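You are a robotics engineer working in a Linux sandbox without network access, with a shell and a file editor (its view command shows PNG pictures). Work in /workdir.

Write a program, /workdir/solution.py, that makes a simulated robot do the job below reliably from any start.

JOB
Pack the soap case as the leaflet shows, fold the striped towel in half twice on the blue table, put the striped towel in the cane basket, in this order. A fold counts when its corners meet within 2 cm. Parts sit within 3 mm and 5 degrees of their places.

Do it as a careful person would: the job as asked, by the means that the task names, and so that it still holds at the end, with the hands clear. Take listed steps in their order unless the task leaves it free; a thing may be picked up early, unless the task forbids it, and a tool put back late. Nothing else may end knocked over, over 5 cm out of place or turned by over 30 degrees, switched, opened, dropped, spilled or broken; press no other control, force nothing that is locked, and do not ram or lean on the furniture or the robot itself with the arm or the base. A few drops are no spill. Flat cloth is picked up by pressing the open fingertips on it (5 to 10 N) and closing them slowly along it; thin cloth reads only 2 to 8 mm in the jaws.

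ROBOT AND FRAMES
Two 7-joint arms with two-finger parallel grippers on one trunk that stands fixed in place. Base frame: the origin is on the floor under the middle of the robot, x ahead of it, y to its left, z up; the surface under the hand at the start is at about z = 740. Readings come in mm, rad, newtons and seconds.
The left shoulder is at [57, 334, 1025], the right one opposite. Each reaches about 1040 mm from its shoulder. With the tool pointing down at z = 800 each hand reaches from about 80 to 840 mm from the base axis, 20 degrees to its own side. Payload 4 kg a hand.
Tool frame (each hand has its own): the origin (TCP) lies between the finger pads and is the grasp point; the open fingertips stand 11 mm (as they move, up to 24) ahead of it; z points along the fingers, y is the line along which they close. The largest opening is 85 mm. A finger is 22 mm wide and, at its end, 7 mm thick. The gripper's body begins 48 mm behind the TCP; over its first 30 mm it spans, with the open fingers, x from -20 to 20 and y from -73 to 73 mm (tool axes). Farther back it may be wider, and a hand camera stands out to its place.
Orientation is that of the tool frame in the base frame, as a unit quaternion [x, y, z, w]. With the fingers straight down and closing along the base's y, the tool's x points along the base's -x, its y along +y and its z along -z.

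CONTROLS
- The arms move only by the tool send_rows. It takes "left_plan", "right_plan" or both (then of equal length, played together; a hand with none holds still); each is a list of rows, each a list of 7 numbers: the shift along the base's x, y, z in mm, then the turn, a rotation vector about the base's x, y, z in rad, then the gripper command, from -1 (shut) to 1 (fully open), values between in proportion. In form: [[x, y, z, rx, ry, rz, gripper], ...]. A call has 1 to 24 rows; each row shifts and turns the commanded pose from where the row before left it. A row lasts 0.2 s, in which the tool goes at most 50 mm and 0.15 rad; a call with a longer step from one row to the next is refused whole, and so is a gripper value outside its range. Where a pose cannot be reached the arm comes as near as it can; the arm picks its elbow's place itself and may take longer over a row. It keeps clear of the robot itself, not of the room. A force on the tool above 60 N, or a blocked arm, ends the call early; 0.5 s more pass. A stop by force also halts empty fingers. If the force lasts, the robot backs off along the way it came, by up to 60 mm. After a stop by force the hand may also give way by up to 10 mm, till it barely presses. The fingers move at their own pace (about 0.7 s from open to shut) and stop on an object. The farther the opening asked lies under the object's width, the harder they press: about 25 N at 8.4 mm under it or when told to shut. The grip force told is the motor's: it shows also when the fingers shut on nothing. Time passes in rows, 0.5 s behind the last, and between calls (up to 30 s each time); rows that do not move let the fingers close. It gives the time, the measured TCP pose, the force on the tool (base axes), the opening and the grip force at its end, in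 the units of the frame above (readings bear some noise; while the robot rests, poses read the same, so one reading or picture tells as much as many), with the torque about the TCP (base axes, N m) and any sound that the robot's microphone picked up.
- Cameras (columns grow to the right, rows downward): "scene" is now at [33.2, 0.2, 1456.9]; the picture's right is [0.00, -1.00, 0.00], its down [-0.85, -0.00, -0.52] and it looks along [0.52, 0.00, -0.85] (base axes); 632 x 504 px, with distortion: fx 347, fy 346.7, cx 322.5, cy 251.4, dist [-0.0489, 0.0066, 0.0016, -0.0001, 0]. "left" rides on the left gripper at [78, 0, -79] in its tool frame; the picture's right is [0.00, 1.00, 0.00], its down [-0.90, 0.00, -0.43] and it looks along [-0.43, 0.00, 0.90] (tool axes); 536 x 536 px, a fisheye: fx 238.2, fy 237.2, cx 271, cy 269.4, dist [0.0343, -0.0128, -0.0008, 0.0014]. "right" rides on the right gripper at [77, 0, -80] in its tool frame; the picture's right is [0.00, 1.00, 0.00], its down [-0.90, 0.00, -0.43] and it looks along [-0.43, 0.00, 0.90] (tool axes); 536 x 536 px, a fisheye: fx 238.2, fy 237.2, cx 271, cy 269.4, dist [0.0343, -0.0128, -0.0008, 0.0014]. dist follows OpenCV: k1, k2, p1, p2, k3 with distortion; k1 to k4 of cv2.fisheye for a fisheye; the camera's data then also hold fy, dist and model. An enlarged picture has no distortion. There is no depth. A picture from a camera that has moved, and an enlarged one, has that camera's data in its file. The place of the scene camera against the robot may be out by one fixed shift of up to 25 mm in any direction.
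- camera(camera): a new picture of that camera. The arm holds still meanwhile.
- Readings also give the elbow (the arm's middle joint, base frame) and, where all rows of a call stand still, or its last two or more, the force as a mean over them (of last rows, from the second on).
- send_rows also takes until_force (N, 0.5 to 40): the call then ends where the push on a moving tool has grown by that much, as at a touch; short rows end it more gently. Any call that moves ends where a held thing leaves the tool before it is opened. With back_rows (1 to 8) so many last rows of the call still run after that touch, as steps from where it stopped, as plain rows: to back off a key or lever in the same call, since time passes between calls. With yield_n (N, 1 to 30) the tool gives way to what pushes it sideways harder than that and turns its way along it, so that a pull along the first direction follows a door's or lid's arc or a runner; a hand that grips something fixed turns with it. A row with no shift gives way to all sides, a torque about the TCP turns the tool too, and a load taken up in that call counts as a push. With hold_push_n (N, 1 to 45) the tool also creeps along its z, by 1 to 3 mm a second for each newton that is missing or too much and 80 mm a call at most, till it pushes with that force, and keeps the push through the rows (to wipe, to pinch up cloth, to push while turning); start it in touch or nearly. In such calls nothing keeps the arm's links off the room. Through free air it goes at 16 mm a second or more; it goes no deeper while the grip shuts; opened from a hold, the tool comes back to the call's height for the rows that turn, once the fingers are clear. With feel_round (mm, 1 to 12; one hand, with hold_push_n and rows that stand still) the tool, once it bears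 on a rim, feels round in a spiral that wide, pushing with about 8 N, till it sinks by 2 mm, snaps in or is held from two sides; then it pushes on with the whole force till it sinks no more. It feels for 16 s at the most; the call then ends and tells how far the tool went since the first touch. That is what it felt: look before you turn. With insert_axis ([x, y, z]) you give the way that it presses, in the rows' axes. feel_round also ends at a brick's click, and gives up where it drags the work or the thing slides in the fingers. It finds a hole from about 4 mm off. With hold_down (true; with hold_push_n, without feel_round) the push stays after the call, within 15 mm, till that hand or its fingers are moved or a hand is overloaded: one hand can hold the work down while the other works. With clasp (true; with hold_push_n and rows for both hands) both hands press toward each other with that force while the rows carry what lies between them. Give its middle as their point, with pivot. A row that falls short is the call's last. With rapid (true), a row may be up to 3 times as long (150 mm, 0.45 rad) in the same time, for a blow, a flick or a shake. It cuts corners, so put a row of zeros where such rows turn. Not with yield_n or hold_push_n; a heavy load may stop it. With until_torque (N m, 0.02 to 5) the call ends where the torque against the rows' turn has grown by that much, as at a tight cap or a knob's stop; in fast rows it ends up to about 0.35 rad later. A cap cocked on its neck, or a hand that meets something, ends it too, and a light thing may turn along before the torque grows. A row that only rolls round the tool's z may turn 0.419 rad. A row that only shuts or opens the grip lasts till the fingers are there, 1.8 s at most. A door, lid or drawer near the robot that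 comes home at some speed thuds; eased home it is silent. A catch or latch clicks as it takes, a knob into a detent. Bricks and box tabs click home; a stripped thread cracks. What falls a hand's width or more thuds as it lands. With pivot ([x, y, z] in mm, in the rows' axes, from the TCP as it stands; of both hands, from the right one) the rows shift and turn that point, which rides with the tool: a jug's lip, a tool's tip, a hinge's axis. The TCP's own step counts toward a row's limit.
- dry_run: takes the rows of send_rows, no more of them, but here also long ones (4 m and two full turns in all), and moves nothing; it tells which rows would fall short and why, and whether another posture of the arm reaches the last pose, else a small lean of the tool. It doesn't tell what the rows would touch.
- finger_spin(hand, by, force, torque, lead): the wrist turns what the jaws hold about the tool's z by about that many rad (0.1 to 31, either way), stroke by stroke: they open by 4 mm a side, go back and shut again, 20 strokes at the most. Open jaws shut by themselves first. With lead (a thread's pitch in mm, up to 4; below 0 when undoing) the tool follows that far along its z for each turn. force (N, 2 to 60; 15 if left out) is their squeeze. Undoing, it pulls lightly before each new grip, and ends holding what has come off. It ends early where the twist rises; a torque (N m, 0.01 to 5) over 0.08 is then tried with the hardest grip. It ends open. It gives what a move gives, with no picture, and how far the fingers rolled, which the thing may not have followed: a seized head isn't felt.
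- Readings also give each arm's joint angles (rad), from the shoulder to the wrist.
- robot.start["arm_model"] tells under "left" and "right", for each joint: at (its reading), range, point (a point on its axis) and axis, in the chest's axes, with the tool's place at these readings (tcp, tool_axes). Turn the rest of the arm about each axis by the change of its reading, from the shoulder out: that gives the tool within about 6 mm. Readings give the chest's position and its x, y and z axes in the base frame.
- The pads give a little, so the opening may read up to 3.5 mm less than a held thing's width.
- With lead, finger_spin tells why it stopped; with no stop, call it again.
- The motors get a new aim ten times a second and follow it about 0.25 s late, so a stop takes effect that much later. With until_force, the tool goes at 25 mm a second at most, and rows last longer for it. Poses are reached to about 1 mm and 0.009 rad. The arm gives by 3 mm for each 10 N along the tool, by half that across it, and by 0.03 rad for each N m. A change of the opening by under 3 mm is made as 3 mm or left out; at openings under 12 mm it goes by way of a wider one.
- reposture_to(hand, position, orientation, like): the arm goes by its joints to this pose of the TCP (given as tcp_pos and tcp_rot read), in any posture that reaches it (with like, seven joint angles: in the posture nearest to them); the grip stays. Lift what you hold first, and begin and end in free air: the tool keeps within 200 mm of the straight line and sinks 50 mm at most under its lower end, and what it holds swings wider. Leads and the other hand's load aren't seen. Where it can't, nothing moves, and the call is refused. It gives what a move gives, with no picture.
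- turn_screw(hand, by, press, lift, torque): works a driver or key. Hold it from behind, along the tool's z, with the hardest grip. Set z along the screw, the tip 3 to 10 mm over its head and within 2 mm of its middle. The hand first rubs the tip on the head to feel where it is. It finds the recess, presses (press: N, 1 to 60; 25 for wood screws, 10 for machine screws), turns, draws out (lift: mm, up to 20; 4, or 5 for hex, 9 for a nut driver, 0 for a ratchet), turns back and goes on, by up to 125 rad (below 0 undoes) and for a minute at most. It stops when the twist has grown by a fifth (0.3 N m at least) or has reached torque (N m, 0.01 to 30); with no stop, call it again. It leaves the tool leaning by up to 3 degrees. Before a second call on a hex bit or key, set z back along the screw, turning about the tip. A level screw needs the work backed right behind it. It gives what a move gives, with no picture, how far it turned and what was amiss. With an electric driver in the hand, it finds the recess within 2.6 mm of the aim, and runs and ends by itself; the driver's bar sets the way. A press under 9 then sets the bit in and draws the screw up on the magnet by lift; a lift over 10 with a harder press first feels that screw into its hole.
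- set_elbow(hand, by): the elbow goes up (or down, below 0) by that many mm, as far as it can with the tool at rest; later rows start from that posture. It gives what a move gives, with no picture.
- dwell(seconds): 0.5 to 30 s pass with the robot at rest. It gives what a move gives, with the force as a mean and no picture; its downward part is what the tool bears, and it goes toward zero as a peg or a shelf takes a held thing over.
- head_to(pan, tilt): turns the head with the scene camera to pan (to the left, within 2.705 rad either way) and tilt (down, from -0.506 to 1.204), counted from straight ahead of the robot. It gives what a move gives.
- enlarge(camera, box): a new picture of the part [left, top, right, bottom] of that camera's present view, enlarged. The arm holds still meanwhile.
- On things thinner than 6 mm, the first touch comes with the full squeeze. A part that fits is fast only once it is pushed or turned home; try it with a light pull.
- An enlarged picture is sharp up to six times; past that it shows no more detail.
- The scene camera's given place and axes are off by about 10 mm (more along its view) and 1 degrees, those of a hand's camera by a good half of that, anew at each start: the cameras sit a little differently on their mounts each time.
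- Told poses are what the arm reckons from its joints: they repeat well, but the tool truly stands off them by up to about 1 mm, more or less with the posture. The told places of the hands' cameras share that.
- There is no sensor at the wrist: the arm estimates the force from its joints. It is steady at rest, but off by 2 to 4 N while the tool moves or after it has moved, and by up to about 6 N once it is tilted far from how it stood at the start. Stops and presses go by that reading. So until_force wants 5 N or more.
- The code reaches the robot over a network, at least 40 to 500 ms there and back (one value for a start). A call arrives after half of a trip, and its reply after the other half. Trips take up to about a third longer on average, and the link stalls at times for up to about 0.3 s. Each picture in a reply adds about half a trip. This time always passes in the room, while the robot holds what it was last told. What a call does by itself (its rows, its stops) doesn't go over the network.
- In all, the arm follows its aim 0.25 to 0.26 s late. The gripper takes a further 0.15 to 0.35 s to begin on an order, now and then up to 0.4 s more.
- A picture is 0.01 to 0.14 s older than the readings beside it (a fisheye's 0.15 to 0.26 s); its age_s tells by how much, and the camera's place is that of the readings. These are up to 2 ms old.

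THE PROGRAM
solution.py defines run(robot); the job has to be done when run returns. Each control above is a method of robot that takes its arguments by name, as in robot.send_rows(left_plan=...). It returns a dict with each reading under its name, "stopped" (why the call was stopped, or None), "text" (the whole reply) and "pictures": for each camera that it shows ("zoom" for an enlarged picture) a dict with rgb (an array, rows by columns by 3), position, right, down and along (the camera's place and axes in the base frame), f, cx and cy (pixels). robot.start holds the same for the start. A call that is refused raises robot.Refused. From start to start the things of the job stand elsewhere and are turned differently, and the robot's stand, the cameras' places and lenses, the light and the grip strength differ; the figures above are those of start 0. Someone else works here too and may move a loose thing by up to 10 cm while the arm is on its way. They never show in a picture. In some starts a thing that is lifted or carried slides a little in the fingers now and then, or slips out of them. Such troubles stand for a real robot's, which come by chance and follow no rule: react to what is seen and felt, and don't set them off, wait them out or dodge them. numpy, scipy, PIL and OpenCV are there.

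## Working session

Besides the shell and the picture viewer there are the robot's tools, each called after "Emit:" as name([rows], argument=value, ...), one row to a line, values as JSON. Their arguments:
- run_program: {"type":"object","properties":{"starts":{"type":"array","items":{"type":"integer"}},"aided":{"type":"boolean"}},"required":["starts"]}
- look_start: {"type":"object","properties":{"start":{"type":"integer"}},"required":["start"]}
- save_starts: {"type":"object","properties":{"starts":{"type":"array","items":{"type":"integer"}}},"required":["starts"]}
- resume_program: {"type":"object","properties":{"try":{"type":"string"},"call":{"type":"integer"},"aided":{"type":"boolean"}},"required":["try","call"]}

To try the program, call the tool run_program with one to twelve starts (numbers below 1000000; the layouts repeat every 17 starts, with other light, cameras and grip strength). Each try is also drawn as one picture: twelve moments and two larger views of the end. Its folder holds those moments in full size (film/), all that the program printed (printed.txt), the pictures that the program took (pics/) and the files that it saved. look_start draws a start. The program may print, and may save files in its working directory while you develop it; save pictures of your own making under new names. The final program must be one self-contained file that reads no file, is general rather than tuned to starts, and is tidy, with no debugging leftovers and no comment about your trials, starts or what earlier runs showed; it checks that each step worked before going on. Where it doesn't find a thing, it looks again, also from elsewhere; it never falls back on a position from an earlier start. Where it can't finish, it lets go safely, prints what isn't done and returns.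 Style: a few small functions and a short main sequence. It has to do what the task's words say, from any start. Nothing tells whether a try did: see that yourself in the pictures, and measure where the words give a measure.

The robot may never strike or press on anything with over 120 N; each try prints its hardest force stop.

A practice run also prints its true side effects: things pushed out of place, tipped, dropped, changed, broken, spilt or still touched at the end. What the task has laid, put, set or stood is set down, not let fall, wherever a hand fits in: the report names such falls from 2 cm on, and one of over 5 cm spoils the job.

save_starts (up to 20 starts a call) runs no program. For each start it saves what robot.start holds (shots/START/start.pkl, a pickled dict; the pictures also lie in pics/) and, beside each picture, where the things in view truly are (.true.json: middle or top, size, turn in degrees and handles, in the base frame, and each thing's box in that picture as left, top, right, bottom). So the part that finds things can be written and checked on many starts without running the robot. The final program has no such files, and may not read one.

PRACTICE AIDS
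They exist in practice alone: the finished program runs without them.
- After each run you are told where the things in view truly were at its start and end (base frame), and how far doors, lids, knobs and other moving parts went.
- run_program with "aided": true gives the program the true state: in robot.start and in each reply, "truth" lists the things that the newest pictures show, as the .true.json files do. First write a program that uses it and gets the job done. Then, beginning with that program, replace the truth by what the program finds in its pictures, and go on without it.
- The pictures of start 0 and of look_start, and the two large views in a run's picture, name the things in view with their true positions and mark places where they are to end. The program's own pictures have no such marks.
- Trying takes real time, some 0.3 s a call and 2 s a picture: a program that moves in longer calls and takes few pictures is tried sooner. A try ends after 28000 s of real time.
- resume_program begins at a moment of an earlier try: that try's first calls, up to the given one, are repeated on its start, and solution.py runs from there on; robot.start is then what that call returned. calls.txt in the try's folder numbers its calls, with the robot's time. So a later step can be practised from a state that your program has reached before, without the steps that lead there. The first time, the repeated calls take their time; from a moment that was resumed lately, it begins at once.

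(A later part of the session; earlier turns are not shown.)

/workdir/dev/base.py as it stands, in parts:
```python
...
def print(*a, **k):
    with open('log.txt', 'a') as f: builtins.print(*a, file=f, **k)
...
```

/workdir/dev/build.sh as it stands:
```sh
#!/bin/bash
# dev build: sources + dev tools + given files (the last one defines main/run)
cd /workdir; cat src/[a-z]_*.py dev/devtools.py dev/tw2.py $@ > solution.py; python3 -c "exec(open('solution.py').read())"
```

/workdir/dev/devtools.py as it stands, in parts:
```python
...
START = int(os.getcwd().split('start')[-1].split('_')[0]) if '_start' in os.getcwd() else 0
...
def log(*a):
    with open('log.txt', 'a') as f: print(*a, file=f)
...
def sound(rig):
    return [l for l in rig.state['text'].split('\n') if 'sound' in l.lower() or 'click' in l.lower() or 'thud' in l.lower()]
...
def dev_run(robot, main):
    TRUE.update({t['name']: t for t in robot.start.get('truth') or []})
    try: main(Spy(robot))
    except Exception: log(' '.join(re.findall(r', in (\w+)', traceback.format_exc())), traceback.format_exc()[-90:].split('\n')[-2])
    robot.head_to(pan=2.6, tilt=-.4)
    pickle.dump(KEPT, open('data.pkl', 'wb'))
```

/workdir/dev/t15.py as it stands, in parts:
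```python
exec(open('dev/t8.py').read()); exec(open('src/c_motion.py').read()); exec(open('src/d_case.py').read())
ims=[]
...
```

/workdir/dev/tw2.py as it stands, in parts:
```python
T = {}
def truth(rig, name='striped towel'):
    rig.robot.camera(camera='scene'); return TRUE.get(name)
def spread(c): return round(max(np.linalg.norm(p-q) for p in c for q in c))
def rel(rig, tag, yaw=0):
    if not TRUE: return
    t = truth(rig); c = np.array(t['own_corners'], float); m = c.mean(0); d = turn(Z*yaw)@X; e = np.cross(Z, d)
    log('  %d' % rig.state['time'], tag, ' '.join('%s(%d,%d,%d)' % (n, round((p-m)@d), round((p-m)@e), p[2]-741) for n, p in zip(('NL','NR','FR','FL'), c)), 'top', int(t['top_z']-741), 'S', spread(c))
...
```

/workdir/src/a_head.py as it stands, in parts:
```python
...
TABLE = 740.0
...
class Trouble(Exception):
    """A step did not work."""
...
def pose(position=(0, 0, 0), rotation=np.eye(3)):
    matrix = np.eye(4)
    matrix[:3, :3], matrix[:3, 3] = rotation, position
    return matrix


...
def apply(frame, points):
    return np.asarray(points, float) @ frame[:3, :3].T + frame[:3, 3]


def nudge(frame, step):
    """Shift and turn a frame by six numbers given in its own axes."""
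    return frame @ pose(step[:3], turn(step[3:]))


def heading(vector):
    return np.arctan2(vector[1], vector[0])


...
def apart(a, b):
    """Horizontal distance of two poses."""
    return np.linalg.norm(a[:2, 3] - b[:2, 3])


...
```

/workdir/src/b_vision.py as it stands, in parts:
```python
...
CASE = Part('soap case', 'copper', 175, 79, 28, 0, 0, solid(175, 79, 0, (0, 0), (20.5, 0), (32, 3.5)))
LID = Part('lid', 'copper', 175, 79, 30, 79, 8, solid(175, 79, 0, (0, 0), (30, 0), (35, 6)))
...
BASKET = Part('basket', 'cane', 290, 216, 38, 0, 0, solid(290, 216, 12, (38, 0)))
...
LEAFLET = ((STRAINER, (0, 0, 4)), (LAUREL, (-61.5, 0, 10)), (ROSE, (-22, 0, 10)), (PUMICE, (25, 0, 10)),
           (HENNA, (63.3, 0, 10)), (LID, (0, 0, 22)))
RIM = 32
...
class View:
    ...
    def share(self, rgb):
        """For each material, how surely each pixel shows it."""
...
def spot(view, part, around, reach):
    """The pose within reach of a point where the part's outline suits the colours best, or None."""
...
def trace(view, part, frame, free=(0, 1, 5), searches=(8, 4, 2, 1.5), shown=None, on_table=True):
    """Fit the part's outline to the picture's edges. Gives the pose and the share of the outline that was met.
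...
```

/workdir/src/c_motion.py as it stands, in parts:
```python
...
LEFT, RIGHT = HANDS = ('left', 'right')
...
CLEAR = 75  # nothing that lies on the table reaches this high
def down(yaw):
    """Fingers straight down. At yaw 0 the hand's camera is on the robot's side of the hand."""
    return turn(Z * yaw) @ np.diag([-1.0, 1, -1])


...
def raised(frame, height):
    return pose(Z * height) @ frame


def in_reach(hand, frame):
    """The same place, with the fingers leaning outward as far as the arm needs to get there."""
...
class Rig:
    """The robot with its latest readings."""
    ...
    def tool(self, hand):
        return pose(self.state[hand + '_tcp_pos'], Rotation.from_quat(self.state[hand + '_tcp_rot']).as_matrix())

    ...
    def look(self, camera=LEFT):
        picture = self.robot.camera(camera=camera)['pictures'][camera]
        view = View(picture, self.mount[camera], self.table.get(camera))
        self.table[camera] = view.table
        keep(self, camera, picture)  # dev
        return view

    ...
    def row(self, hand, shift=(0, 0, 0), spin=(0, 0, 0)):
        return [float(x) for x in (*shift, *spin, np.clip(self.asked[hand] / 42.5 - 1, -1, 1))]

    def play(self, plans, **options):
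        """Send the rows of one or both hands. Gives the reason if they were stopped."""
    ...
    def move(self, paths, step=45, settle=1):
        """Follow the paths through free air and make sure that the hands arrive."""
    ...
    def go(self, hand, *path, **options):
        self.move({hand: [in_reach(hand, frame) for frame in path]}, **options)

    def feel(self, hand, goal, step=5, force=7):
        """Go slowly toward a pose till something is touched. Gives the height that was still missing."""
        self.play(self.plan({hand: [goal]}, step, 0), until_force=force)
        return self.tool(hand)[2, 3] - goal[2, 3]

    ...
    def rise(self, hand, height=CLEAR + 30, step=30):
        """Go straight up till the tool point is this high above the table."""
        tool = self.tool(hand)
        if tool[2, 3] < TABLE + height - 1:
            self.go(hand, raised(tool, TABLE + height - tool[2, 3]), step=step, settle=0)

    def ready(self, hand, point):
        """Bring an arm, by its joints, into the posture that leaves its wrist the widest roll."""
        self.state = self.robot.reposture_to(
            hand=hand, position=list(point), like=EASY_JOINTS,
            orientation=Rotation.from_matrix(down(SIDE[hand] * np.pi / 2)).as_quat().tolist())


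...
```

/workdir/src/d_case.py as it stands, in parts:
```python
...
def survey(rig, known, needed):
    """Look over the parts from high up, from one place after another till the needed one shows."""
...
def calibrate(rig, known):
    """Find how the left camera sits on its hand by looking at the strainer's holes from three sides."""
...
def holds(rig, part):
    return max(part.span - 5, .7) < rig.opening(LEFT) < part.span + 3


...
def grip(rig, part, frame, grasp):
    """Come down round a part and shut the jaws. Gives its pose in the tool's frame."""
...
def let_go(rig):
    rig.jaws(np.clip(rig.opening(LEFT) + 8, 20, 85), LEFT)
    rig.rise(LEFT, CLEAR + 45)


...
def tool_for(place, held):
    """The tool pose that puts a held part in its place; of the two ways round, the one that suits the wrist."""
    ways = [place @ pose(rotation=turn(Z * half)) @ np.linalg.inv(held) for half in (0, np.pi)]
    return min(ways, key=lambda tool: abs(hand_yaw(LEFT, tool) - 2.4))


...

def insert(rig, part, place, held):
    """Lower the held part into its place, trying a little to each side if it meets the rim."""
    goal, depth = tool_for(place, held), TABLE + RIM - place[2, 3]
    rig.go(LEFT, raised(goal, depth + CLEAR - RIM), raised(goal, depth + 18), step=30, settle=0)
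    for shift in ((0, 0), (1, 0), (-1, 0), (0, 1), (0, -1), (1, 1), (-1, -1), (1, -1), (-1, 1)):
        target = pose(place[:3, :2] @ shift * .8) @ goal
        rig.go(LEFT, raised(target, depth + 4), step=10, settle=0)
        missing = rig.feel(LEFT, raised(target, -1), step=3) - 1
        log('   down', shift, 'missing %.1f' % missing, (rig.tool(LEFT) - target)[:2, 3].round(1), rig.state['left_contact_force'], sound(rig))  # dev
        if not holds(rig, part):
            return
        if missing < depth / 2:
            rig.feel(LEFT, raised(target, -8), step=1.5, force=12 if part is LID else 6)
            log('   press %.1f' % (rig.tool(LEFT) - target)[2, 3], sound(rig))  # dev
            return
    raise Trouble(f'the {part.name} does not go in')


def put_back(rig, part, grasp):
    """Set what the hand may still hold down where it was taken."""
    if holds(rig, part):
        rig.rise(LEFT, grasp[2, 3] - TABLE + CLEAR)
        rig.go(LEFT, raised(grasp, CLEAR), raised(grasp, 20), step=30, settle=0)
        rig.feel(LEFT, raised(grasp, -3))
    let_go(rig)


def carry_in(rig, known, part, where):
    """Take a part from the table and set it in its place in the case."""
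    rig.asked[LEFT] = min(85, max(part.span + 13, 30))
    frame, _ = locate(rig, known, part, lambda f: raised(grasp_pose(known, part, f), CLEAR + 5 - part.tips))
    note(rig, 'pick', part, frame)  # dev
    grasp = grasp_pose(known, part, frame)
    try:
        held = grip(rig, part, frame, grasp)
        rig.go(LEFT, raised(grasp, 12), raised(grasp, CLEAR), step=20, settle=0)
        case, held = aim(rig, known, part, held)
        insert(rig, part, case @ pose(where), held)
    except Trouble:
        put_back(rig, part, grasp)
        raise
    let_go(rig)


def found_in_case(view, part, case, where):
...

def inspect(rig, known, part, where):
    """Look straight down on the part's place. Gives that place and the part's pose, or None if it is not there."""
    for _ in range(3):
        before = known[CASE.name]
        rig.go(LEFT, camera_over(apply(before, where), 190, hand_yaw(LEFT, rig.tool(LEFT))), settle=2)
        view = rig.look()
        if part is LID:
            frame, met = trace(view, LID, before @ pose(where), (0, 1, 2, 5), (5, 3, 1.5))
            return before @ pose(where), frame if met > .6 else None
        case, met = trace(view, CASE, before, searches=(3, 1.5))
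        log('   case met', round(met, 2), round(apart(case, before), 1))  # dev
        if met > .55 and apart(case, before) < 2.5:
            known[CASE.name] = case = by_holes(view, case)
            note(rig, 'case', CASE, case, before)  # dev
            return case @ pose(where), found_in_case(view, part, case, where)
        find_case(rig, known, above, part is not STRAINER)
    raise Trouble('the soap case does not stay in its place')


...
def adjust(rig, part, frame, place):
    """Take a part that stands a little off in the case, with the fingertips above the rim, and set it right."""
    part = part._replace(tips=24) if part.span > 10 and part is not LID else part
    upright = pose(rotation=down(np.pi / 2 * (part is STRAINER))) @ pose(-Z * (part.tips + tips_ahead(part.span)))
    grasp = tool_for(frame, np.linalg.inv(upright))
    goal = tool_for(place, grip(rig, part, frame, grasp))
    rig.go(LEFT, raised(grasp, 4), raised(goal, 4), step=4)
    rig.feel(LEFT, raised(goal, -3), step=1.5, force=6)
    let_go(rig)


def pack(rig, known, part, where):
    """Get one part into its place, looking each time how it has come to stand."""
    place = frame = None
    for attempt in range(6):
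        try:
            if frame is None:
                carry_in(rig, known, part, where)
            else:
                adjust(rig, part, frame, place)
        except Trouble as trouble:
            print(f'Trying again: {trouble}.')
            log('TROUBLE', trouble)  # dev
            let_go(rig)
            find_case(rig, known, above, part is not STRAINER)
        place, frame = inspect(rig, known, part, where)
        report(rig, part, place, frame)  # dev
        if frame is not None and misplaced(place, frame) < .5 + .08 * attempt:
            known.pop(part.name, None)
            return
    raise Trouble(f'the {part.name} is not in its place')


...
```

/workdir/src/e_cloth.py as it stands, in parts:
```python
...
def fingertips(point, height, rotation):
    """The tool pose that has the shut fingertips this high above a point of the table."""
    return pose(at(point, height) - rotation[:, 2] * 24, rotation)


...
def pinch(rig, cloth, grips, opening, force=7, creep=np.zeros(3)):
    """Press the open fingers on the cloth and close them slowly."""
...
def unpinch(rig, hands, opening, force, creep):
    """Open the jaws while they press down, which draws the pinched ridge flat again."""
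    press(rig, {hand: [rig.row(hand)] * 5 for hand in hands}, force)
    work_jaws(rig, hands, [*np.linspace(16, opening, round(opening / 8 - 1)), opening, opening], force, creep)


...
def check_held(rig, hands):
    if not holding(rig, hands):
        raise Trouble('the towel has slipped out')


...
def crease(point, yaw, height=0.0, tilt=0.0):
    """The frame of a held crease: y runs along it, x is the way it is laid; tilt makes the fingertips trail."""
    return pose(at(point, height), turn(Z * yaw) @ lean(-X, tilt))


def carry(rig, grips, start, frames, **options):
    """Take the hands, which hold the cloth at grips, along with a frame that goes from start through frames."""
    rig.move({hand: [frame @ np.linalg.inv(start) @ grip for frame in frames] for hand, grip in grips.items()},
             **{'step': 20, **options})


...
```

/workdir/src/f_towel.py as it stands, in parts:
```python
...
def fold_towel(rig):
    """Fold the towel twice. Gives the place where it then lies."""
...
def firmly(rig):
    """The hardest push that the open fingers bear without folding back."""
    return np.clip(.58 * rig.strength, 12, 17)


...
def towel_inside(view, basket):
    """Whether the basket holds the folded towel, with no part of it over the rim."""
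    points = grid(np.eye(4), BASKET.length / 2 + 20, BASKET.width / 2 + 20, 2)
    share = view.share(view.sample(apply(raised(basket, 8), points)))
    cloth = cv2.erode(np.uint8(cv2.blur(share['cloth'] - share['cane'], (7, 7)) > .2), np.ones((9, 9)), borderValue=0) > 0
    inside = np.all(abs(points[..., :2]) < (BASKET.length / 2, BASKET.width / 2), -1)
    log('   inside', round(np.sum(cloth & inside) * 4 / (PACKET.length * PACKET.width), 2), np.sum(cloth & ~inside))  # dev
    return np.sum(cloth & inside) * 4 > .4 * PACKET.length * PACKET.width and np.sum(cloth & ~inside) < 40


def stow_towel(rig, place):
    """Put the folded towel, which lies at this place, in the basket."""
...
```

View /workdir/my/a1.png

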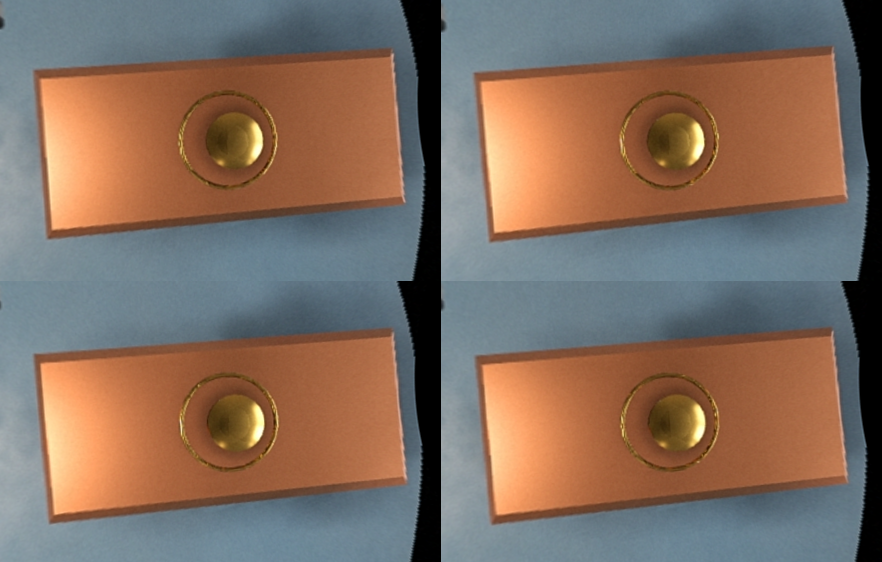

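```bash
cd /workdir; python3 - <<'E'
p='src/d_case.py'; s=open(p).read()
old=s[s.index("def insert"):s.index("def put_back")]
new='''def rub_home(rig, goal, place):
    """Rub the held lid round on the case's rim, in ever wider loops, till it has dropped over it."""
    for size in (1, 1.5, 2):
        angles = np.linspace(0, 4 * np.pi, 21)
        loop = np.c_[2.2 * np.sin(angles), 1.2 * np.cos(angles)] * size @ place[:3, :2].T
        steps = np.diff(np.vstack([0 * Z, loop, 0 * Z, 0 * Z]), axis=0)
        rig.play({LEFT: [rig.row(LEFT, step) for step in steps]}, hold_push_n=8)
        log('   rub %.1f' % (rig.tool(LEFT) - goal)[2, 3], (rig.tool(LEFT) - goal)[:2, 3].round(1), rig.opening(LEFT))  # dev
        if rig.tool(LEFT)[2, 3] - goal[2, 3] < 2:
            return


def insert(rig, part, place, held):
    """Lower the held part into its place, trying a little to each side if it meets the rim."""
    goal, depth = tool_for(place, held), TABLE + RIM - place[2, 3]
    rig.rise(LEFT, goal[2, 3] - TABLE + depth + 4)
    rig.go(LEFT, raised(goal, depth + CLEAR - RIM), raised(goal, depth + 18), step=30, settle=0)
    for shift in ((0, 0), (1, 0), (-1, 0), (0, 1), (0, -1), (1, 1), (-1, -1), (1, -1), (-1, 1)):
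        target = pose(place[:3, :2] @ shift * .8) @ goal
        rig.go(LEFT, raised(target, depth + 4), step=10, settle=0)
        missing = rig.feel(LEFT, raised(target, -1), step=3) - 1
        log('   down', shift, 'missing %.1f' % missing, (rig.tool(LEFT) - target)[:2, 3].round(1), sound(rig))  # dev
        if not holds(rig, part):
            return
        if part is LID and missing < depth + 5:
            return rub_home(rig, goal, place)
        if missing < depth / 2:
            rig.feel(LEFT, raised(target, -8), step=1.5, force=6)
            return
    raise Trouble(f'the {part.name} does not go in')


'''
s=s.replace(old,new)
s=s.replace('''        if part is LID:
            frame, met = trace(view, LID, before @ pose(where), (0, 1, 2, 5), (5, 3, 1.5))
            return before @ pose(where), frame if met > .6 else None
''','''        if part is LID:
            return lid_on_case(view, before @ pose(where))
''')
s=s.replace('''def inspect(''','''def lid_on_case(view, place):
    """The lid's place and its pose, or None. If it lies level at the right height, it has centred the case under it."""
    frame, met = max((trace(view, LID, nudge(place, (0, 0, height, 0, pitch, 0)), (0, 1, 2, 4, 5), (5, 3, 1.5))
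                      for height, pitch in ((0, 0), (5, .06), (5, -.06), (10, 0))), key=lambda fit: fit[1])
    log('   lid', (np.linalg.inv(place) @ frame)[:3, 3].round(1), 'pitch %.1f met %.2f' % (np.degrees(frame[2, 0]), met))  # dev
    if met < .6:
        return place, None
    return frame if -4 < frame[2, 3] - place[2, 3] < 2.8 and abs(frame[2, 0]) < .03 else place, frame


def inspect(''')
old=s[s.index("    goal = tool_for(place, grip(rig"):s.index("def pack(rig")]
new='''    held = grip(rig, part, frame, grasp)
    if part is LID:
        insert(rig, part, place, held)
    else:
        rig.go(LEFT, raised(grasp, 4), raised(tool_for(place, held), 4), step=4)
        rig.feel(LEFT, raised(tool_for(place, held), -3), step=1.5, force=6)
    let_go(rig)


'''
s=s.replace(old,new)
open(p,'w').write(s)

p='src/f_towel.py'; s=open(p).read()
s=s.replace('''    cloth = cv2.erode(np.uint8(cv2.blur(share['cloth'] - share['cane'], (7, 7)) > .2), np.ones((9, 9)), borderValue=0) > 0
''','''    cloth = cv2.erode(np.uint8(cv2.blur(share['cloth'] - share['cane'], (7, 7)) > .2), np.ones((9, 9)), borderValue=0)
    patches = cv2.connectedComponents(cloth)[1]
    cloth = patches == np.argmax(np.bincount(patches.ravel(), minlength=2)[1:]) + 1
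''')
open(p,'w').write(s)
E
cat > dev/m8.py <<'E'
def hangs(rig):
    t = truth(rig); c = np.array(t['own_corners'], float); return 'z%s S%d' % ((c[:, 2]-741).astype(int), spread(c))
def take_packet(rig, cloth):
    opening, inset, side = T['grip']
    along, yaw = cloth.frame[:3, 0], heading(cloth.frame[:, 0])
    point = apply(cloth.frame, (inset + opening / 2 - cloth.size[0] / 2, cloth.size[1] / 2 - side - 12, 0))
    c = np.array(TRUE['striped towel']['own_corners'], float); log('  ends', ((point - along*opening/2 - c) @ along).round(), ((c - point) @ cloth.frame[:3, 1]).round())
    pinch(rig, cloth, {RIGHT: fingertips(point, 4, down(yaw - np.pi / 2))}, opening, firmly(rig), -along)
    rig.look(RIGHT)
    grips = {RIGHT: rig.tool(RIGHT)}; O = [rig.opening(RIGHT)]
    for dz in (3, 3, 3, 4):
        rig.play({RIGHT: [rig.row(RIGHT, Z*dz/2)]*2 + [rig.row(RIGHT)]}); O.append(rig.opening(RIGHT))
    rig.look(RIGHT)
    start = crease(apply(grips[RIGHT], Z * 24), yaw)
    carry(rig, grips, start, [crease(start[:3, 3] + along * far, yaw, height) for far, height in ((0, 20), (15, 60))], step=12); O.append(rig.opening(RIGHT)); rig.look(RIGHT)
    carry(rig, grips, start, [crease(start[:3, 3] + along * far, yaw, height) for far, height in ((37, 92), (74, 143), (74, 183))]); O.append(rig.opening(RIGHT))
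    log('  OPEN', *O, hangs(rig)); check_held(rig, grips)
    return np.linalg.inv(start) @ grips[RIGHT]
def lay_in_basket(rig, held, basket):
    def over(x, y, height): return in_reach(RIGHT, crease(apply(basket, (x, y, 0)), heading(basket[:, 0]), height) @ held)
    for _ in range(3):
        rig.move({RIGHT: [over(70, 15, 205)]}, step=25, settle=3)
        seen_at = spot(rig.look(RIGHT), BASKET, basket[:3, 3], 130)
        if seen_at is None or apart(seen_at, basket) < 20: break
        basket = seen_at
    check_held(rig, [RIGHT])
    rig.move({RIGHT: [over(*step) for step in ((70, 15, 138), (50, 17, 113), (20, 22, 88), (-85, 42, 33))]}, step=20)
    rig.move({RIGHT: [over(*step) for step in ((-62, 42, 13),)]}, step=10); rig.look(RIGHT)
    rel(rig, 'down', heading(basket[:, 0]))
    unpinch(rig, [RIGHT], T['grip'][0]-6, 13, -basket[:3, 0])
    rig.rise(RIGHT)
    rel(rig, 'END', heading(basket[:, 0]))
    return basket[:3, 3]
_insert = insert
def insert(rig, part, place, held):
    if part is LID and T.get('err'): place = nudge(place, (*T['err'][:2], 0, 0, 0, T.pop('err')[2]))
    _insert(rig, part, place, held)
def main(robot):
    rig = Rig(robot); V = START//17 % 12
    T.update(variant(V)); log(*T.values())
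    rig.ready(RIGHT, (420, -380, 1040)); rig.ready(LEFT, (520, 340, 1040))
    known = {}; calibrate(rig, known)
    if 'err' in T:
        survey(rig, known, CASE)
        for part, where in (LEAFLET[0], LEAFLET[5]): pack(rig, known, part, where)
    stow_towel(rig, fold_towel(rig))
def run(robot): dev_run(robot, main)
E
cat > dev/v.py <<'E'
def variant(V): return dict(grip=[(80,12,24),(74,13,24),(80,8,24)][V % 3], err=[(2,0,0),(-2,1,0),(0,-1.5,.008),(3,1.5,-.008)][V//3])
E
dev/build.sh dev/m8.py dev/v.py; python3 -c "print([3876+V*17+l for V,l in enumerate((0,1,2,3,4,5,6,7,8,9,10,11))])"
```

```text
[3876, 3894, 3912, 3930, 3948, 3966, 3984, 4002, 4020, 4038, 4056, 4074]
```

Emit:
run_program(starts=[3876,3894,3912,3930,3948,3966,3984,4002,4020,4038,4056,4074], aided=true)

```text
start 3876: the program ran to its end; ended at 228 s after 122 calls; force stops 0; side effects: none; picture: runs/057_start3876/film.png
truly, at the start (base frame, mm): copper soap case middle [551.0, 253.0, 756.0], turned -86.0 degrees; soap strainer middle [434.0, 226.0, 761.0], turned -87.0 degrees; laurel soap middle [609.0, 495.0, 757.0], turned 88.0 degrees; rose soap middle [688.0, 474.0, 757.0], turned 161.0 degrees; pumice stone middle [716.0, 380.0, 757.0], turned -65.0 degrees; henna pot middle [366.0, 207.0, 757.0], turned 81.0 degrees; copper case lid middle [733.0, 247.0, 769.0], turned -90.0 degrees; striped towel middle [547.0, -65.0, 741.0], its own corners [[410.0, 145.0, 748.0], [401.0, -255.0, 741.0], [678.0, -271.0, 741.0], [686.0, 130.0, 741.0]], 100% lying open; blue table top [700.0, -20.0, 740.0], turned -90.0 degrees; hamam basket top [604.0, -418.0, 745.0], turned -89.0 degrees
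truly, at the end (base frame, mm): copper soap case middle [551.0, 251.0, 756.0], turned -86.0 degrees; soap strainer middle [550.0, 251.0, 765.0], turned -86.0 degrees; henna pot middle [366.0, 207.0, 757.0], turned 81.0 degrees; copper case lid middle [551.0, 251.0, 791.0], turned -86.0 degrees; striped towel middle [619.0, -407.0, 752.0], its own corners [[532.0, -358.0, 746.0], [531.0, -358.0, 751.0], [530.0, -346.0, 749.0], [531.0, -358.0, 748.0]], 25% lying open; blue table top [700.0, -20.0, 740.0], turned -90.0 degrees; hamam basket top [604.0, -418.0, 745.0], turned -89.0 degrees; cane basket middle [604.0, -418.0, 760.0], turned -89.0 degrees

start 3894: the program ran to its end; ended at 306 s after 139 calls; force stops 0; side effects: none; picture: runs/057_start3894/film.png
truly, at the start (base frame, mm): copper soap case middle [564.0, 272.0, 756.0], turned -94.0 degrees; soap strainer middle [435.0, 306.0, 761.0], turned -103.0 degrees; laurel soap middle [773.0, 286.0, 757.0], turned 14.0 degrees; rose soap middle [566.0, 430.0, 757.0], turned -101.0 degrees; pumice stone middle [734.0, 439.0, 757.0], turned 49.0 degrees; henna pot middle [675.0, 502.0, 757.0], turned -1.0 degrees; copper case lid middle [678.0, 273.0, 769.0], turned -85.0 degrees; striped towel middle [596.0, -67.0, 741.0], its own corners [[427.0, 121.0, 741.0], [480.0, -277.0, 741.0], [756.0, -250.0, 741.0], [703.0, 147.0, 741.0]], 100% lying open; blue table top [700.0, -20.0, 740.0], turned -90.0 degrees; hamam basket top [542.0, -418.0, 745.0], turned -85.0 degrees; cane basket middle [542.0, -418.0, 760.0], turned -85.0 degrees
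truly, at the end (base frame, mm): copper soap case middle [564.0, 273.0, 756.0], turned -94.0 degrees; soap strainer middle [564.0, 273.0, 765.0], turned -94.0 degrees; rose soap middle [566.0, 430.0, 757.0], turned -101.0 degrees; pumice stone middle [734.0, 439.0, 757.0], turned 49.0 degrees; henna pot middle [675.0, 502.0, 757.0], turned -1.0 degrees; copper case lid middle [565.0, 273.0, 791.0], turned -94.0 degrees; striped towel middle [534.0, -407.0, 753.0], its own corners [[469.0, -354.0, 747.0], [467.0, -359.0, 751.0], [469.0, -354.0, 750.0], [470.0, -360.0, 748.0]], 21% lying open; blue table top [700.0, -20.0, 740.0], turned -90.0 degrees; hamam basket top [542.0, -418.0, 745.0], turned -85.0 degrees; cane basket middle [542.0, -418.0, 760.0], turned -85.0 degrees

start 3912: the program ran to its end; ended at 284 s after 140 calls; force stops 0; side effects: none; picture: runs/057_start3912/film.png
truly, at the start (base frame, mm): copper soap case middle [592.0, 217.0, 756.0], turned -88.0 degrees; soap strainer middle [460.0, 210.0, 761.0], turned -83.0 degrees; laurel soap middle [662.0, 383.0, 757.0], turned -109.0 degrees; rose soap middle [531.0, 425.0, 757.0], turned -54.0 degrees; pumice stone middle [444.0, 364.0, 757.0], turned 18.0 degrees; henna pot middle [701.0, 440.0, 757.0], turned 90.0 degrees; copper case lid middle [752.0, 269.0, 769.0], turned -87.0 degrees; striped towel middle [599.0, -119.0, 741.0], its own corners [[448.0, 84.0, 741.0], [464.0, -317.0, 741.0], [742.0, -316.0, 741.0], [725.0, 85.0, 741.0]], 100% lying open; blue table top [750.0, -70.0, 740.0], turned -90.0 degrees; hamam basket top [655.0, -466.0, 745.0], turned -81.0 degrees
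truly, at the end (base frame, mm): copper soap case middle [592.0, 217.0, 756.0], turned -88.0 degrees; soap strainer middle [592.0, 217.0, 765.0], turned -87.0 degrees; laurel soap middle [662.0, 383.0, 757.0], turned -109.0 degrees; rose soap middle [531.0, 425.0, 757.0], turned -54.0 degrees; pumice stone middle [444.0, 364.0, 757.0], turned 18.0 degrees; henna pot middle [701.0, 440.0, 757.0], turned 90.0 degrees; copper case lid middle [592.0, 216.0, 791.0], turned -88.0 degrees; striped towel middle [644.0, -448.0, 756.0], its own corners [[605.0, -377.0, 746.0], [596.0, -379.0, 746.0], [602.0, -375.0, 747.0], [602.0, -383.0, 746.0]], 22% lying open; blue table top [750.0, -70.0, 740.0], turned -90.0 degrees; hamam basket top [655.0, -466.0, 745.0], turned -81.0 degrees; cane basket middle [655.0, -466.0, 760.0], turned -81.0 degrees

start 3930: the program ran to its end; ended at 245 s after 126 calls; force stops 0; side effects: none; picture: runs/057_start3930/film.png
truly, at the start (base frame, mm): copper soap case middle [598.0, 331.0, 756.0], turned -93.0 degrees; soap strainer middle [463.0, 303.0, 761.0], turned 115.0 degrees; laurel soap middle [531.0, 466.0, 757.0], turned -72.0 degrees; rose soap middle [513.0, 555.0, 757.0], turned -40.0 degrees; pumice stone middle [610.0, 552.0, 757.0], turned 90.0 degrees; henna pot middle [443.0, 484.0, 757.0], turned 111.0 degrees; copper case lid middle [746.0, 337.0, 769.0], turned -100.0 degrees; striped towel middle [653.0, -6.0, 741.0], its own corners [[502.0, 197.0, 741.0], [518.0, -204.0, 741.0], [796.0, -203.0, 741.0], [779.0, 198.0, 741.0]], 100% lying open; blue table top [750.0, 30.0, 740.0], turned -90.0 degrees; hamam basket top [573.0, -345.0, 745.0], turned -84.0 degrees
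truly, at the end (base frame, mm): copper soap case middle [601.0, 334.0, 756.0], turned -93.0 degrees; soap strainer middle [601.0, 333.0, 765.0], turned 88.0 degrees; laurel soap middle [531.0, 466.0, 757.0], turned -72.0 degrees; rose soap middle [513.0, 555.0, 757.0], turned -40.0 degrees; henna pot middle [443.0, 484.0, 757.0], turned 111.0 degrees; copper case lid middle [601.0, 333.0, 791.0], turned -93.0 degrees; striped towel middle [577.0, -348.0, 754.0], its own corners [[510.0, -291.0, 748.0], [504.0, -303.0, 752.0], [510.0, -293.0, 751.0], [512.0, -300.0, 750.0]], 22% lying open; blue table top [750.0, 30.0, 740.0], turned -90.0 degrees; hamam basket top [573.0, -345.0, 745.0], turned -84.0 degrees; cane basket middle [573.0, -345.0, 760.0], turned -84.0 degrees

start 3948: the program ran to its end; ended at 421 s after 195 calls; force stops 0; side effects: none; picture: runs/057_start3948/film.png
truly, at the start (base frame, mm): copper soap case middle [604.0, 452.0, 756.0], turned -171.0 degrees; soap strainer middle [535.0, 155.0, 761.0], turned 7.0 degrees; laurel soap middle [531.0, 298.0, 757.0], turned -133.0 degrees; rose soap middle [756.0, 441.0, 757.0], turned 122.0 degrees; pumice stone middle [808.0, 344.0, 757.0], turned -121.0 degrees; henna pot middle [732.0, 341.0, 757.0], turned 23.0 degrees; copper case lid middle [719.0, 194.0, 769.0], turned 88.0 degrees; striped towel middle [620.0, -111.0, 741.0], its own corners [[466.0, 90.0, 741.0], [488.0, -311.0, 741.0], [765.0, -306.0, 741.0], [743.0, 95.0, 741.0]], 100% lying open; blue table top [750.0, -70.0, 740.0], turned -90.0 degrees; hamam basket top [683.0, -460.0, 745.0], turned -87.0 degrees
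truly, at the end (base frame, mm): copper soap case middle [604.0, 451.0, 756.0], turned -171.0 degrees; soap strainer middle [603.0, 451.0, 765.0], turned 9.0 degrees; laurel soap middle [531.0, 298.0, 757.0], turned -133.0 degrees; rose soap middle [756.0, 441.0, 757.0], turned 122.0 degrees; pumice stone middle [808.0, 344.0, 757.0], turned -121.0 degrees; henna pot middle [732.0, 341.0, 757.0], turned 23.0 degrees; copper case lid middle [619.0, 430.0, 796.0], turned -168.0 degrees; striped towel middle [620.0, -111.0, 741.0], its own corners [[466.0, 90.0, 741.0], [488.0, -311.0, 741.0], [765.0, -306.0, 741.0], [743.0, 95.0, 741.0]], 100% lying open; blue table top [750.0, -70.0, 740.0], turned -90.0 degrees; hamam basket top [683.0, -460.0, 745.0], turned -87.0 degrees; cane basket middle [683.0, -460.0, 760.0], turned -87.0 degrees
Trying again: the lid could not be measured.
Trying again: the lid could not be measured.

start 3966: the program ran to its end; ended at 263 s after 138 calls; force stops 1, the hardest at 64 N; side effects: none; picture: runs/057_start3966/film.png
truly, at the start (base frame, mm): copper soap case middle [550.0, 194.0, 756.0], turned 87.0 degrees; soap strainer middle [416.0, 240.0, 761.0], turned -97.0 degrees; laurel soap middle [443.0, 425.0, 757.0], turned -107.0 degrees; rose soap middle [628.0, 340.0, 757.0], turned -164.0 degrees; pumice stone middle [716.0, 350.0, 757.0], turned -43.0 degrees; henna pot middle [512.0, 373.0, 757.0], turned 172.0 degrees; copper case lid middle [685.0, 169.0, 769.0], turned -70.0 degrees; striped towel middle [536.0, -146.0, 741.0], its own corners [[374.0, 48.0, 741.0], [412.0, -351.0, 741.0], [689.0, -335.0, 741.0], [649.0, 63.0, 741.0]], 100% lying open; blue table top [700.0, -120.0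, 740.0], turned -90.0 degrees; hamam basket top [624.0, -521.0, 745.0], turned -67.0 degrees
truly, at the end (base frame, mm): copper soap case middle [552.0, 198.0, 756.0], turned 87.0 degrees; soap strainer middle [552.0, 197.0, 765.0], turned -94.0 degrees; laurel soap middle [443.0, 425.0, 757.0], turned -107.0 degrees; rose soap middle [628.0, 340.0, 757.0], turned -164.0 degrees; pumice stone middle [716.0, 350.0, 757.0], turned -43.0 degrees; henna pot middle [512.0, 373.0, 757.0], turned 172.0 degrees; copper case lid middle [552.0, 197.0, 791.0], turned -93.0 degrees; striped towel middle [579.0, -529.0, 753.0], its own corners [[516.0, -491.0, 746.0], [500.0, -521.0, 746.0], [512.0, -505.0, 746.0], [522.0, -506.0, 746.0]], 22% lying open; blue table top [700.0, -120.0, 740.0], turned -90.0 degrees; hamam basket top [625.0, -521.0, 745.0], turned -67.0 degrees; leaflet middle [906.0, 73.0, 873.0], turned -97.0 degrees; cane basket middle [625.0, -521.0, 760.0], turned -67.0 degrees
Trying again: the right hand did not get to its place.

start 3984: the program ran to its end; ended at 214 s after 120 calls; force stops 0; side effects: none; picture: runs/057_start3984/film.png
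truly, at the start (base frame, mm): copper soap case middle [564.0, 241.0, 756.0], turned -85.0 degrees; soap strainer middle [410.0, 264.0, 761.0], turned -81.0 degrees; laurel soap middle [719.0, 509.0, 757.0], turned 87.0 degrees; rose soap middle [678.0, 423.0, 757.0], turned 146.0 degrees; pumice stone middle [522.0, 395.0, 757.0], turned 14.0 degrees; henna pot middle [439.0, 457.0, 757.0], turned 161.0 degrees; copper case lid middle [727.0, 264.0, 769.0], turned -77.0 degrees; striped towel middle [563.0, -69.0, 741.0], its own corners [[407.0, 130.0, 741.0], [433.0, -270.0, 741.0], [710.0, -263.0, 741.0], [685.0, 137.0, 741.0]], 100% lying open; blue table top [700.0, -20.0, 740.0], turned -90.0 degrees; hamam basket top [618.0, -430.0, 745.0], turned -64.0 degrees; cane basket middle [618.0, -430.0, 760.0], turned -64.0 degrees
truly, at the end (base frame, mm): copper soap case middle [564.0, 241.0, 756.0], turned -84.0 degrees; soap strainer middle [565.0, 241.0, 765.0], turned -84.0 degrees; pumice stone middle [522.0, 395.0, 757.0], turned 14.0 degrees; henna pot middle [439.0, 457.0, 757.0], turned 161.0 degrees; copper case lid middle [564.0, 241.0, 791.0], turned -84.0 degrees; striped towel middle [606.0, -412.0, 755.0], its own corners [[560.0, -351.0, 746.0], [531.0, -367.0, 746.0], [541.0, -357.0, 751.0], [546.0, -364.0, 746.0]], 22% lying open; blue table top [700.0, -20.0, 740.0], turned -90.0 degrees; hamam basket top [618.0, -430.0, 745.0], turned -64.0 degrees; cane basket middle [618.0, -430.0, 760.0], turned -64.0 degrees

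start 4002: the program ran to its end; ended at 175 s after 104 calls; force stops 0; side effects: none; picture: runs/057_start4002/film.png
truly, at the start (base frame, mm): copper soap case middle [597.0, 360.0, 756.0], turned -86.0 degrees; soap strainer middle [479.0, 360.0, 761.0], turned -109.0 degrees; laurel soap middle [562.0, 544.0, 757.0], turned 179.0 degrees; rose soap middle [734.0, 557.0, 757.0], turned 60.0 degrees; pumice stone middle [445.0, 528.0, 757.0], turned 8.0 degrees; henna pot middle [625.0, 554.0, 757.0], turned -151.0 degrees; copper case lid middle [732.0, 356.0, 769.0], turned -109.0 degrees; striped towel middle [600.0, 1.0, 741.0], its own corners [[441.0, 198.0, 741.0], [473.0, -202.0, 741.0], [750.0, -190.0, 741.0], [718.0, 209.0, 741.0]], 100% lying open; blue table top [750.0, 30.0, 740.0], turned -90.0 degrees; hamam basket top [680.0, -337.0, 745.0], turned -94.0 degrees
truly, at the end (base frame, mm): copper soap case middle [598.0, 360.0, 756.0], turned -86.0 degrees; soap strainer middle [492.0, 361.0, 768.0], turned -97.0 degrees; laurel soap middle [562.0, 544.0, 757.0], turned 179.0 degrees; rose soap middle [734.0, 557.0, 757.0], turned 60.0 degrees; pumice stone middle [445.0, 528.0, 757.0], turned 8.0 degrees; henna pot middle [625.0, 554.0, 757.0], turned -151.0 degrees; copper case lid middle [732.0, 356.0, 769.0], turned -109.0 degrees; striped towel middle [600.0, 1.0, 741.0], its own corners [[441.0, 198.0, 741.0], [473.0, -202.0, 741.0], [750.0, -190.0, 741.0], [718.0, 209.0, 741.0]], 100% lying open; hamam basket top [680.0, -337.0, 745.0], turned -94.0 degrees; leaflet middle [939.0, 376.0, 873.0], turned -97.0 degrees; cane basket middle [680.0, -337.0, 760.0], turned -94.0 degrees
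Trying again: the strainer is not in the jaws.
Trying again: the strainer is not in the jaws.
Trying again: the strainer is not in the jaws.
Trying again: the strainer is not in the jaws.
Trying again: the strainer is not in the jaws.

start 4020: the program ran to its end; ended at 280 s after 126 calls; force stops 0; side effects: none; picture: runs/057_start4020/film.png
truly, at the start (base frame, mm): copper soap case middle [539.0, 154.0, 756.0], turned -87.0 degrees; soap strainer middle [435.0, 165.0, 761.0], turned -97.0 degrees; laurel soap middle [749.0, 412.0, 757.0], turned -21.0 degrees; rose soap middle [604.0, 386.0, 757.0], turned 101.0 degrees; pumice stone middle [540.0, 321.0, 757.0], turned -22.0 degrees; henna pot middle [666.0, 335.0, 757.0], turned 7.0 degrees; copper case lid middle [674.0, 178.0, 769.0], turned -83.0 degrees; striped towel middle [560.0, -150.0, 741.0], its own corners [[393.0, 40.0, 741.0], [441.0, -358.0, 741.0], [718.0, -335.0, 741.0], [669.0, 63.0, 741.0]], 100% lying open; blue table top [700.0, -120.0, 740.0], turned -90.0 degrees; hamam basket top [581.0, -533.0, 745.0], turned -73.0 degrees
truly, at the end (base frame, mm): copper soap case middle [539.0, 153.0, 756.0], turned -87.0 degrees; soap strainer middle [539.0, 153.0, 765.0], turned -87.0 degrees; rose soap middle [604.0, 386.0, 757.0], turned 101.0 degrees; pumice stone middle [540.0, 321.0, 757.0], turned -22.0 degrees; copper case lid middle [538.0, 153.0, 791.0], turned -87.0 degrees; striped towel middle [572.0, -518.0, 756.0], its own corners [[520.0, -455.0, 746.0], [514.0, -461.0, 750.0], [516.0, -456.0, 750.0], [518.0, -466.0, 748.0]], 21% lying open; blue table top [700.0, -120.0, 740.0], turned -90.0 degrees; hamam basket top [581.0, -533.0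, 745.0], turned -73.0 degrees; cane basket middle [581.0, -533.0, 760.0], turned -73.0 degrees

start 4038: the program ran to its end; ended at 141 s after 63 calls; force stops 0; side effects: none; picture: runs/057_start4038/film.png
truly, at the start (base frame, mm): copper soap case middle [604.0, 203.0, 756.0], turned -99.0 degrees; soap strainer middle [486.0, 213.0, 761.0], turned -100.0 degrees; laurel soap middle [537.0, 351.0, 757.0], turned -83.0 degrees; rose soap middle [580.0, 443.0, 757.0], turned 174.0 degrees; pumice stone middle [673.0, 423.0, 757.0], turned 94.0 degrees; henna pot middle [474.0, 421.0, 757.0], turned -168.0 degrees; copper case lid middle [751.0, 197.0, 769.0], turned -70.0 degrees; striped towel middle [649.0, -118.0, 741.0], its own corners [[498.0, 85.0, 741.0], [514.0, -316.0, 741.0], [791.0, -316.0, 741.0], [775.0, 85.0, 741.0]], 100% lying open; blue table top [750.0, -70.0, 740.0], turned -90.0 degrees; hamam basket top [635.0, -458.0, 745.0], turned -76.0 degrees; cane basket middle [635.0, -458.0, 760.0], turned -76.0 degrees
truly, at the end (base frame, mm): copper soap case middle [603.0, 200.0, 756.0], turned -100.0 degrees; soap strainer middle [603.0, 201.0, 765.0], turned -100.0 degrees; laurel soap middle [537.0, 351.0, 757.0], turned -83.0 degrees; rose soap middle [580.0, 443.0, 757.0], turned 174.0 degrees; pumice stone middle [673.0, 423.0, 757.0], turned 94.0 degrees; henna pot middle [474.0, 421.0, 757.0], turned -168.0 degrees; copper case lid middle [610.0, 204.0, 801.0], turned -100.0 degrees; striped towel middle [649.0, -118.0, 741.0], its own corners [[498.0, 85.0, 741.0], [514.0, -316.0, 741.0], [791.0, -316.0, 741.0], [775.0, 85.0, 741.0]], 100% lying open; blue table top [750.0, -70.0, 740.0], turned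 -90.0 degrees; hamam basket top [635.0, -458.0, 745.0], turned -76.0 degrees; cane basket middle [635.0, -458.0, 760.0], turned -76.0 degrees
Trying again: the lid is not in the jaws.

start 4056: the program ran to its end; ended at 265 s after 121 calls; force stops 0; side effects: none; picture: runs/057_start4056/film.png
truly, at the start (base frame, mm): copper soap case middle [564.0, 225.0, 756.0], turned -99.0 degrees; soap strainer middle [462.0, 183.0, 761.0], turned -91.0 degrees; laurel soap middle [552.0, 416.0, 757.0], turned 91.0 degrees; rose soap middle [751.0, 452.0, 757.0], turned -118.0 degrees; pumice stone middle [632.0, 416.0, 757.0], turned -155.0 degrees; henna pot middle [432.0, 358.0, 757.0], turned 63.0 degrees; copper case lid middle [709.0, 248.0, 769.0], turned -86.0 degrees; striped towel middle [599.0, -112.0, 741.0], its own corners [[462.0, 100.0, 741.0], [453.0, -301.0, 741.0], [729.0, -318.0, 741.0], [739.0, 83.0, 741.0]], 100% lying open; blue table top [700.0, -70.0, 740.0], turned -90.0 degrees; hamam basket top [562.0, -477.0, 745.0], turned -104.0 degrees
truly, at the end (base frame, mm): copper soap case middle [564.0, 223.0, 756.0], turned -99.0 degrees; soap strainer middle [565.0, 224.0, 765.0], turned -99.0 degrees; laurel soap middle [552.0, 416.0, 757.0], turned 91.0 degrees; pumice stone middle [632.0, 416.0, 757.0], turned -155.0 degrees; henna pot middle [432.0, 358.0, 757.0], turned 63.0 degrees; copper case lid middle [565.0, 224.0, 791.0], turned -99.0 degrees; striped towel middle [548.0, -467.0, 754.0], its own corners [[502.0, -395.0, 746.0], [496.0, -399.0, 750.0], [500.0, -390.0, 749.0], [500.0, -400.0, 748.0]], 21% lying open; blue table top [700.0, -70.0, 740.0], turned -90.0 degrees; hamam basket top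 [562.0, -477.0, 745.0], turned -104.0 degrees; cane basket middle [562.0, -477.0, 760.0], turned -104.0 degrees

start 4074: the program ran to its end; ended at 239 s after 124 calls; force stops 0; side effects: none; picture: runs/057_start4074/film.png
truly, at the start (base frame, mm): copper soap case middle [589.0, 248.0, 756.0], turned -75.0 degrees; soap strainer middle [430.0, 254.0, 761.0], turned -122.0 degrees; laurel soap middle [397.0, 443.0, 757.0], turned -2.0 degrees; rose soap middle [580.0, 443.0, 757.0], turned -36.0 degrees; pumice stone middle [678.0, 500.0, 757.0], turned -173.0 degrees; henna pot middle [515.0, 385.0, 757.0], turned -86.0 degrees; copper case lid middle [729.0, 295.0, 769.0], turned 95.0 degrees; striped towel middle [579.0, -69.0, 741.0], its own corners [[418.0, 126.0, 741.0], [455.0, -274.0, 741.0], [731.0, -259.0, 741.0], [693.0, 139.0, 741.0]], 100% lying open; blue table top [700.0, -20.0, 740.0], turned -90.0 degrees; hamam basket top [614.0, -440.0, 745.0], turned -117.0 degrees; cane basket middle [614.0, -440.0, 760.0], turned -117.0 degrees
truly, at the end (base frame, mm): copper soap case middle [592.0, 247.0, 756.0], turned -75.0 degrees; soap strainer middle [592.0, 248.0, 765.0], turned -75.0 degrees; laurel soap middle [397.0, 443.0, 757.0], turned -2.0 degrees; henna pot middle [515.0, 385.0, 757.0], turned -86.0 degrees; copper case lid middle [593.0, 248.0, 791.0], turned 105.0 degrees; striped towel middle [622.0, -425.0, 755.0], its own corners [[646.0, -364.0, 755.0], [604.0, -329.0, 746.0], [631.0, -350.0, 746.0], [634.0, -371.0, 751.0]], 23% lying open; blue table top [700.0, -20.0, 740.0], turned -90.0 degrees; hamam basket top [621.0, -444.0, 745.0], turned -119.0 degrees; cane basket middle [621.0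, -444.0, 760.0], turned -119.0 degrees
```

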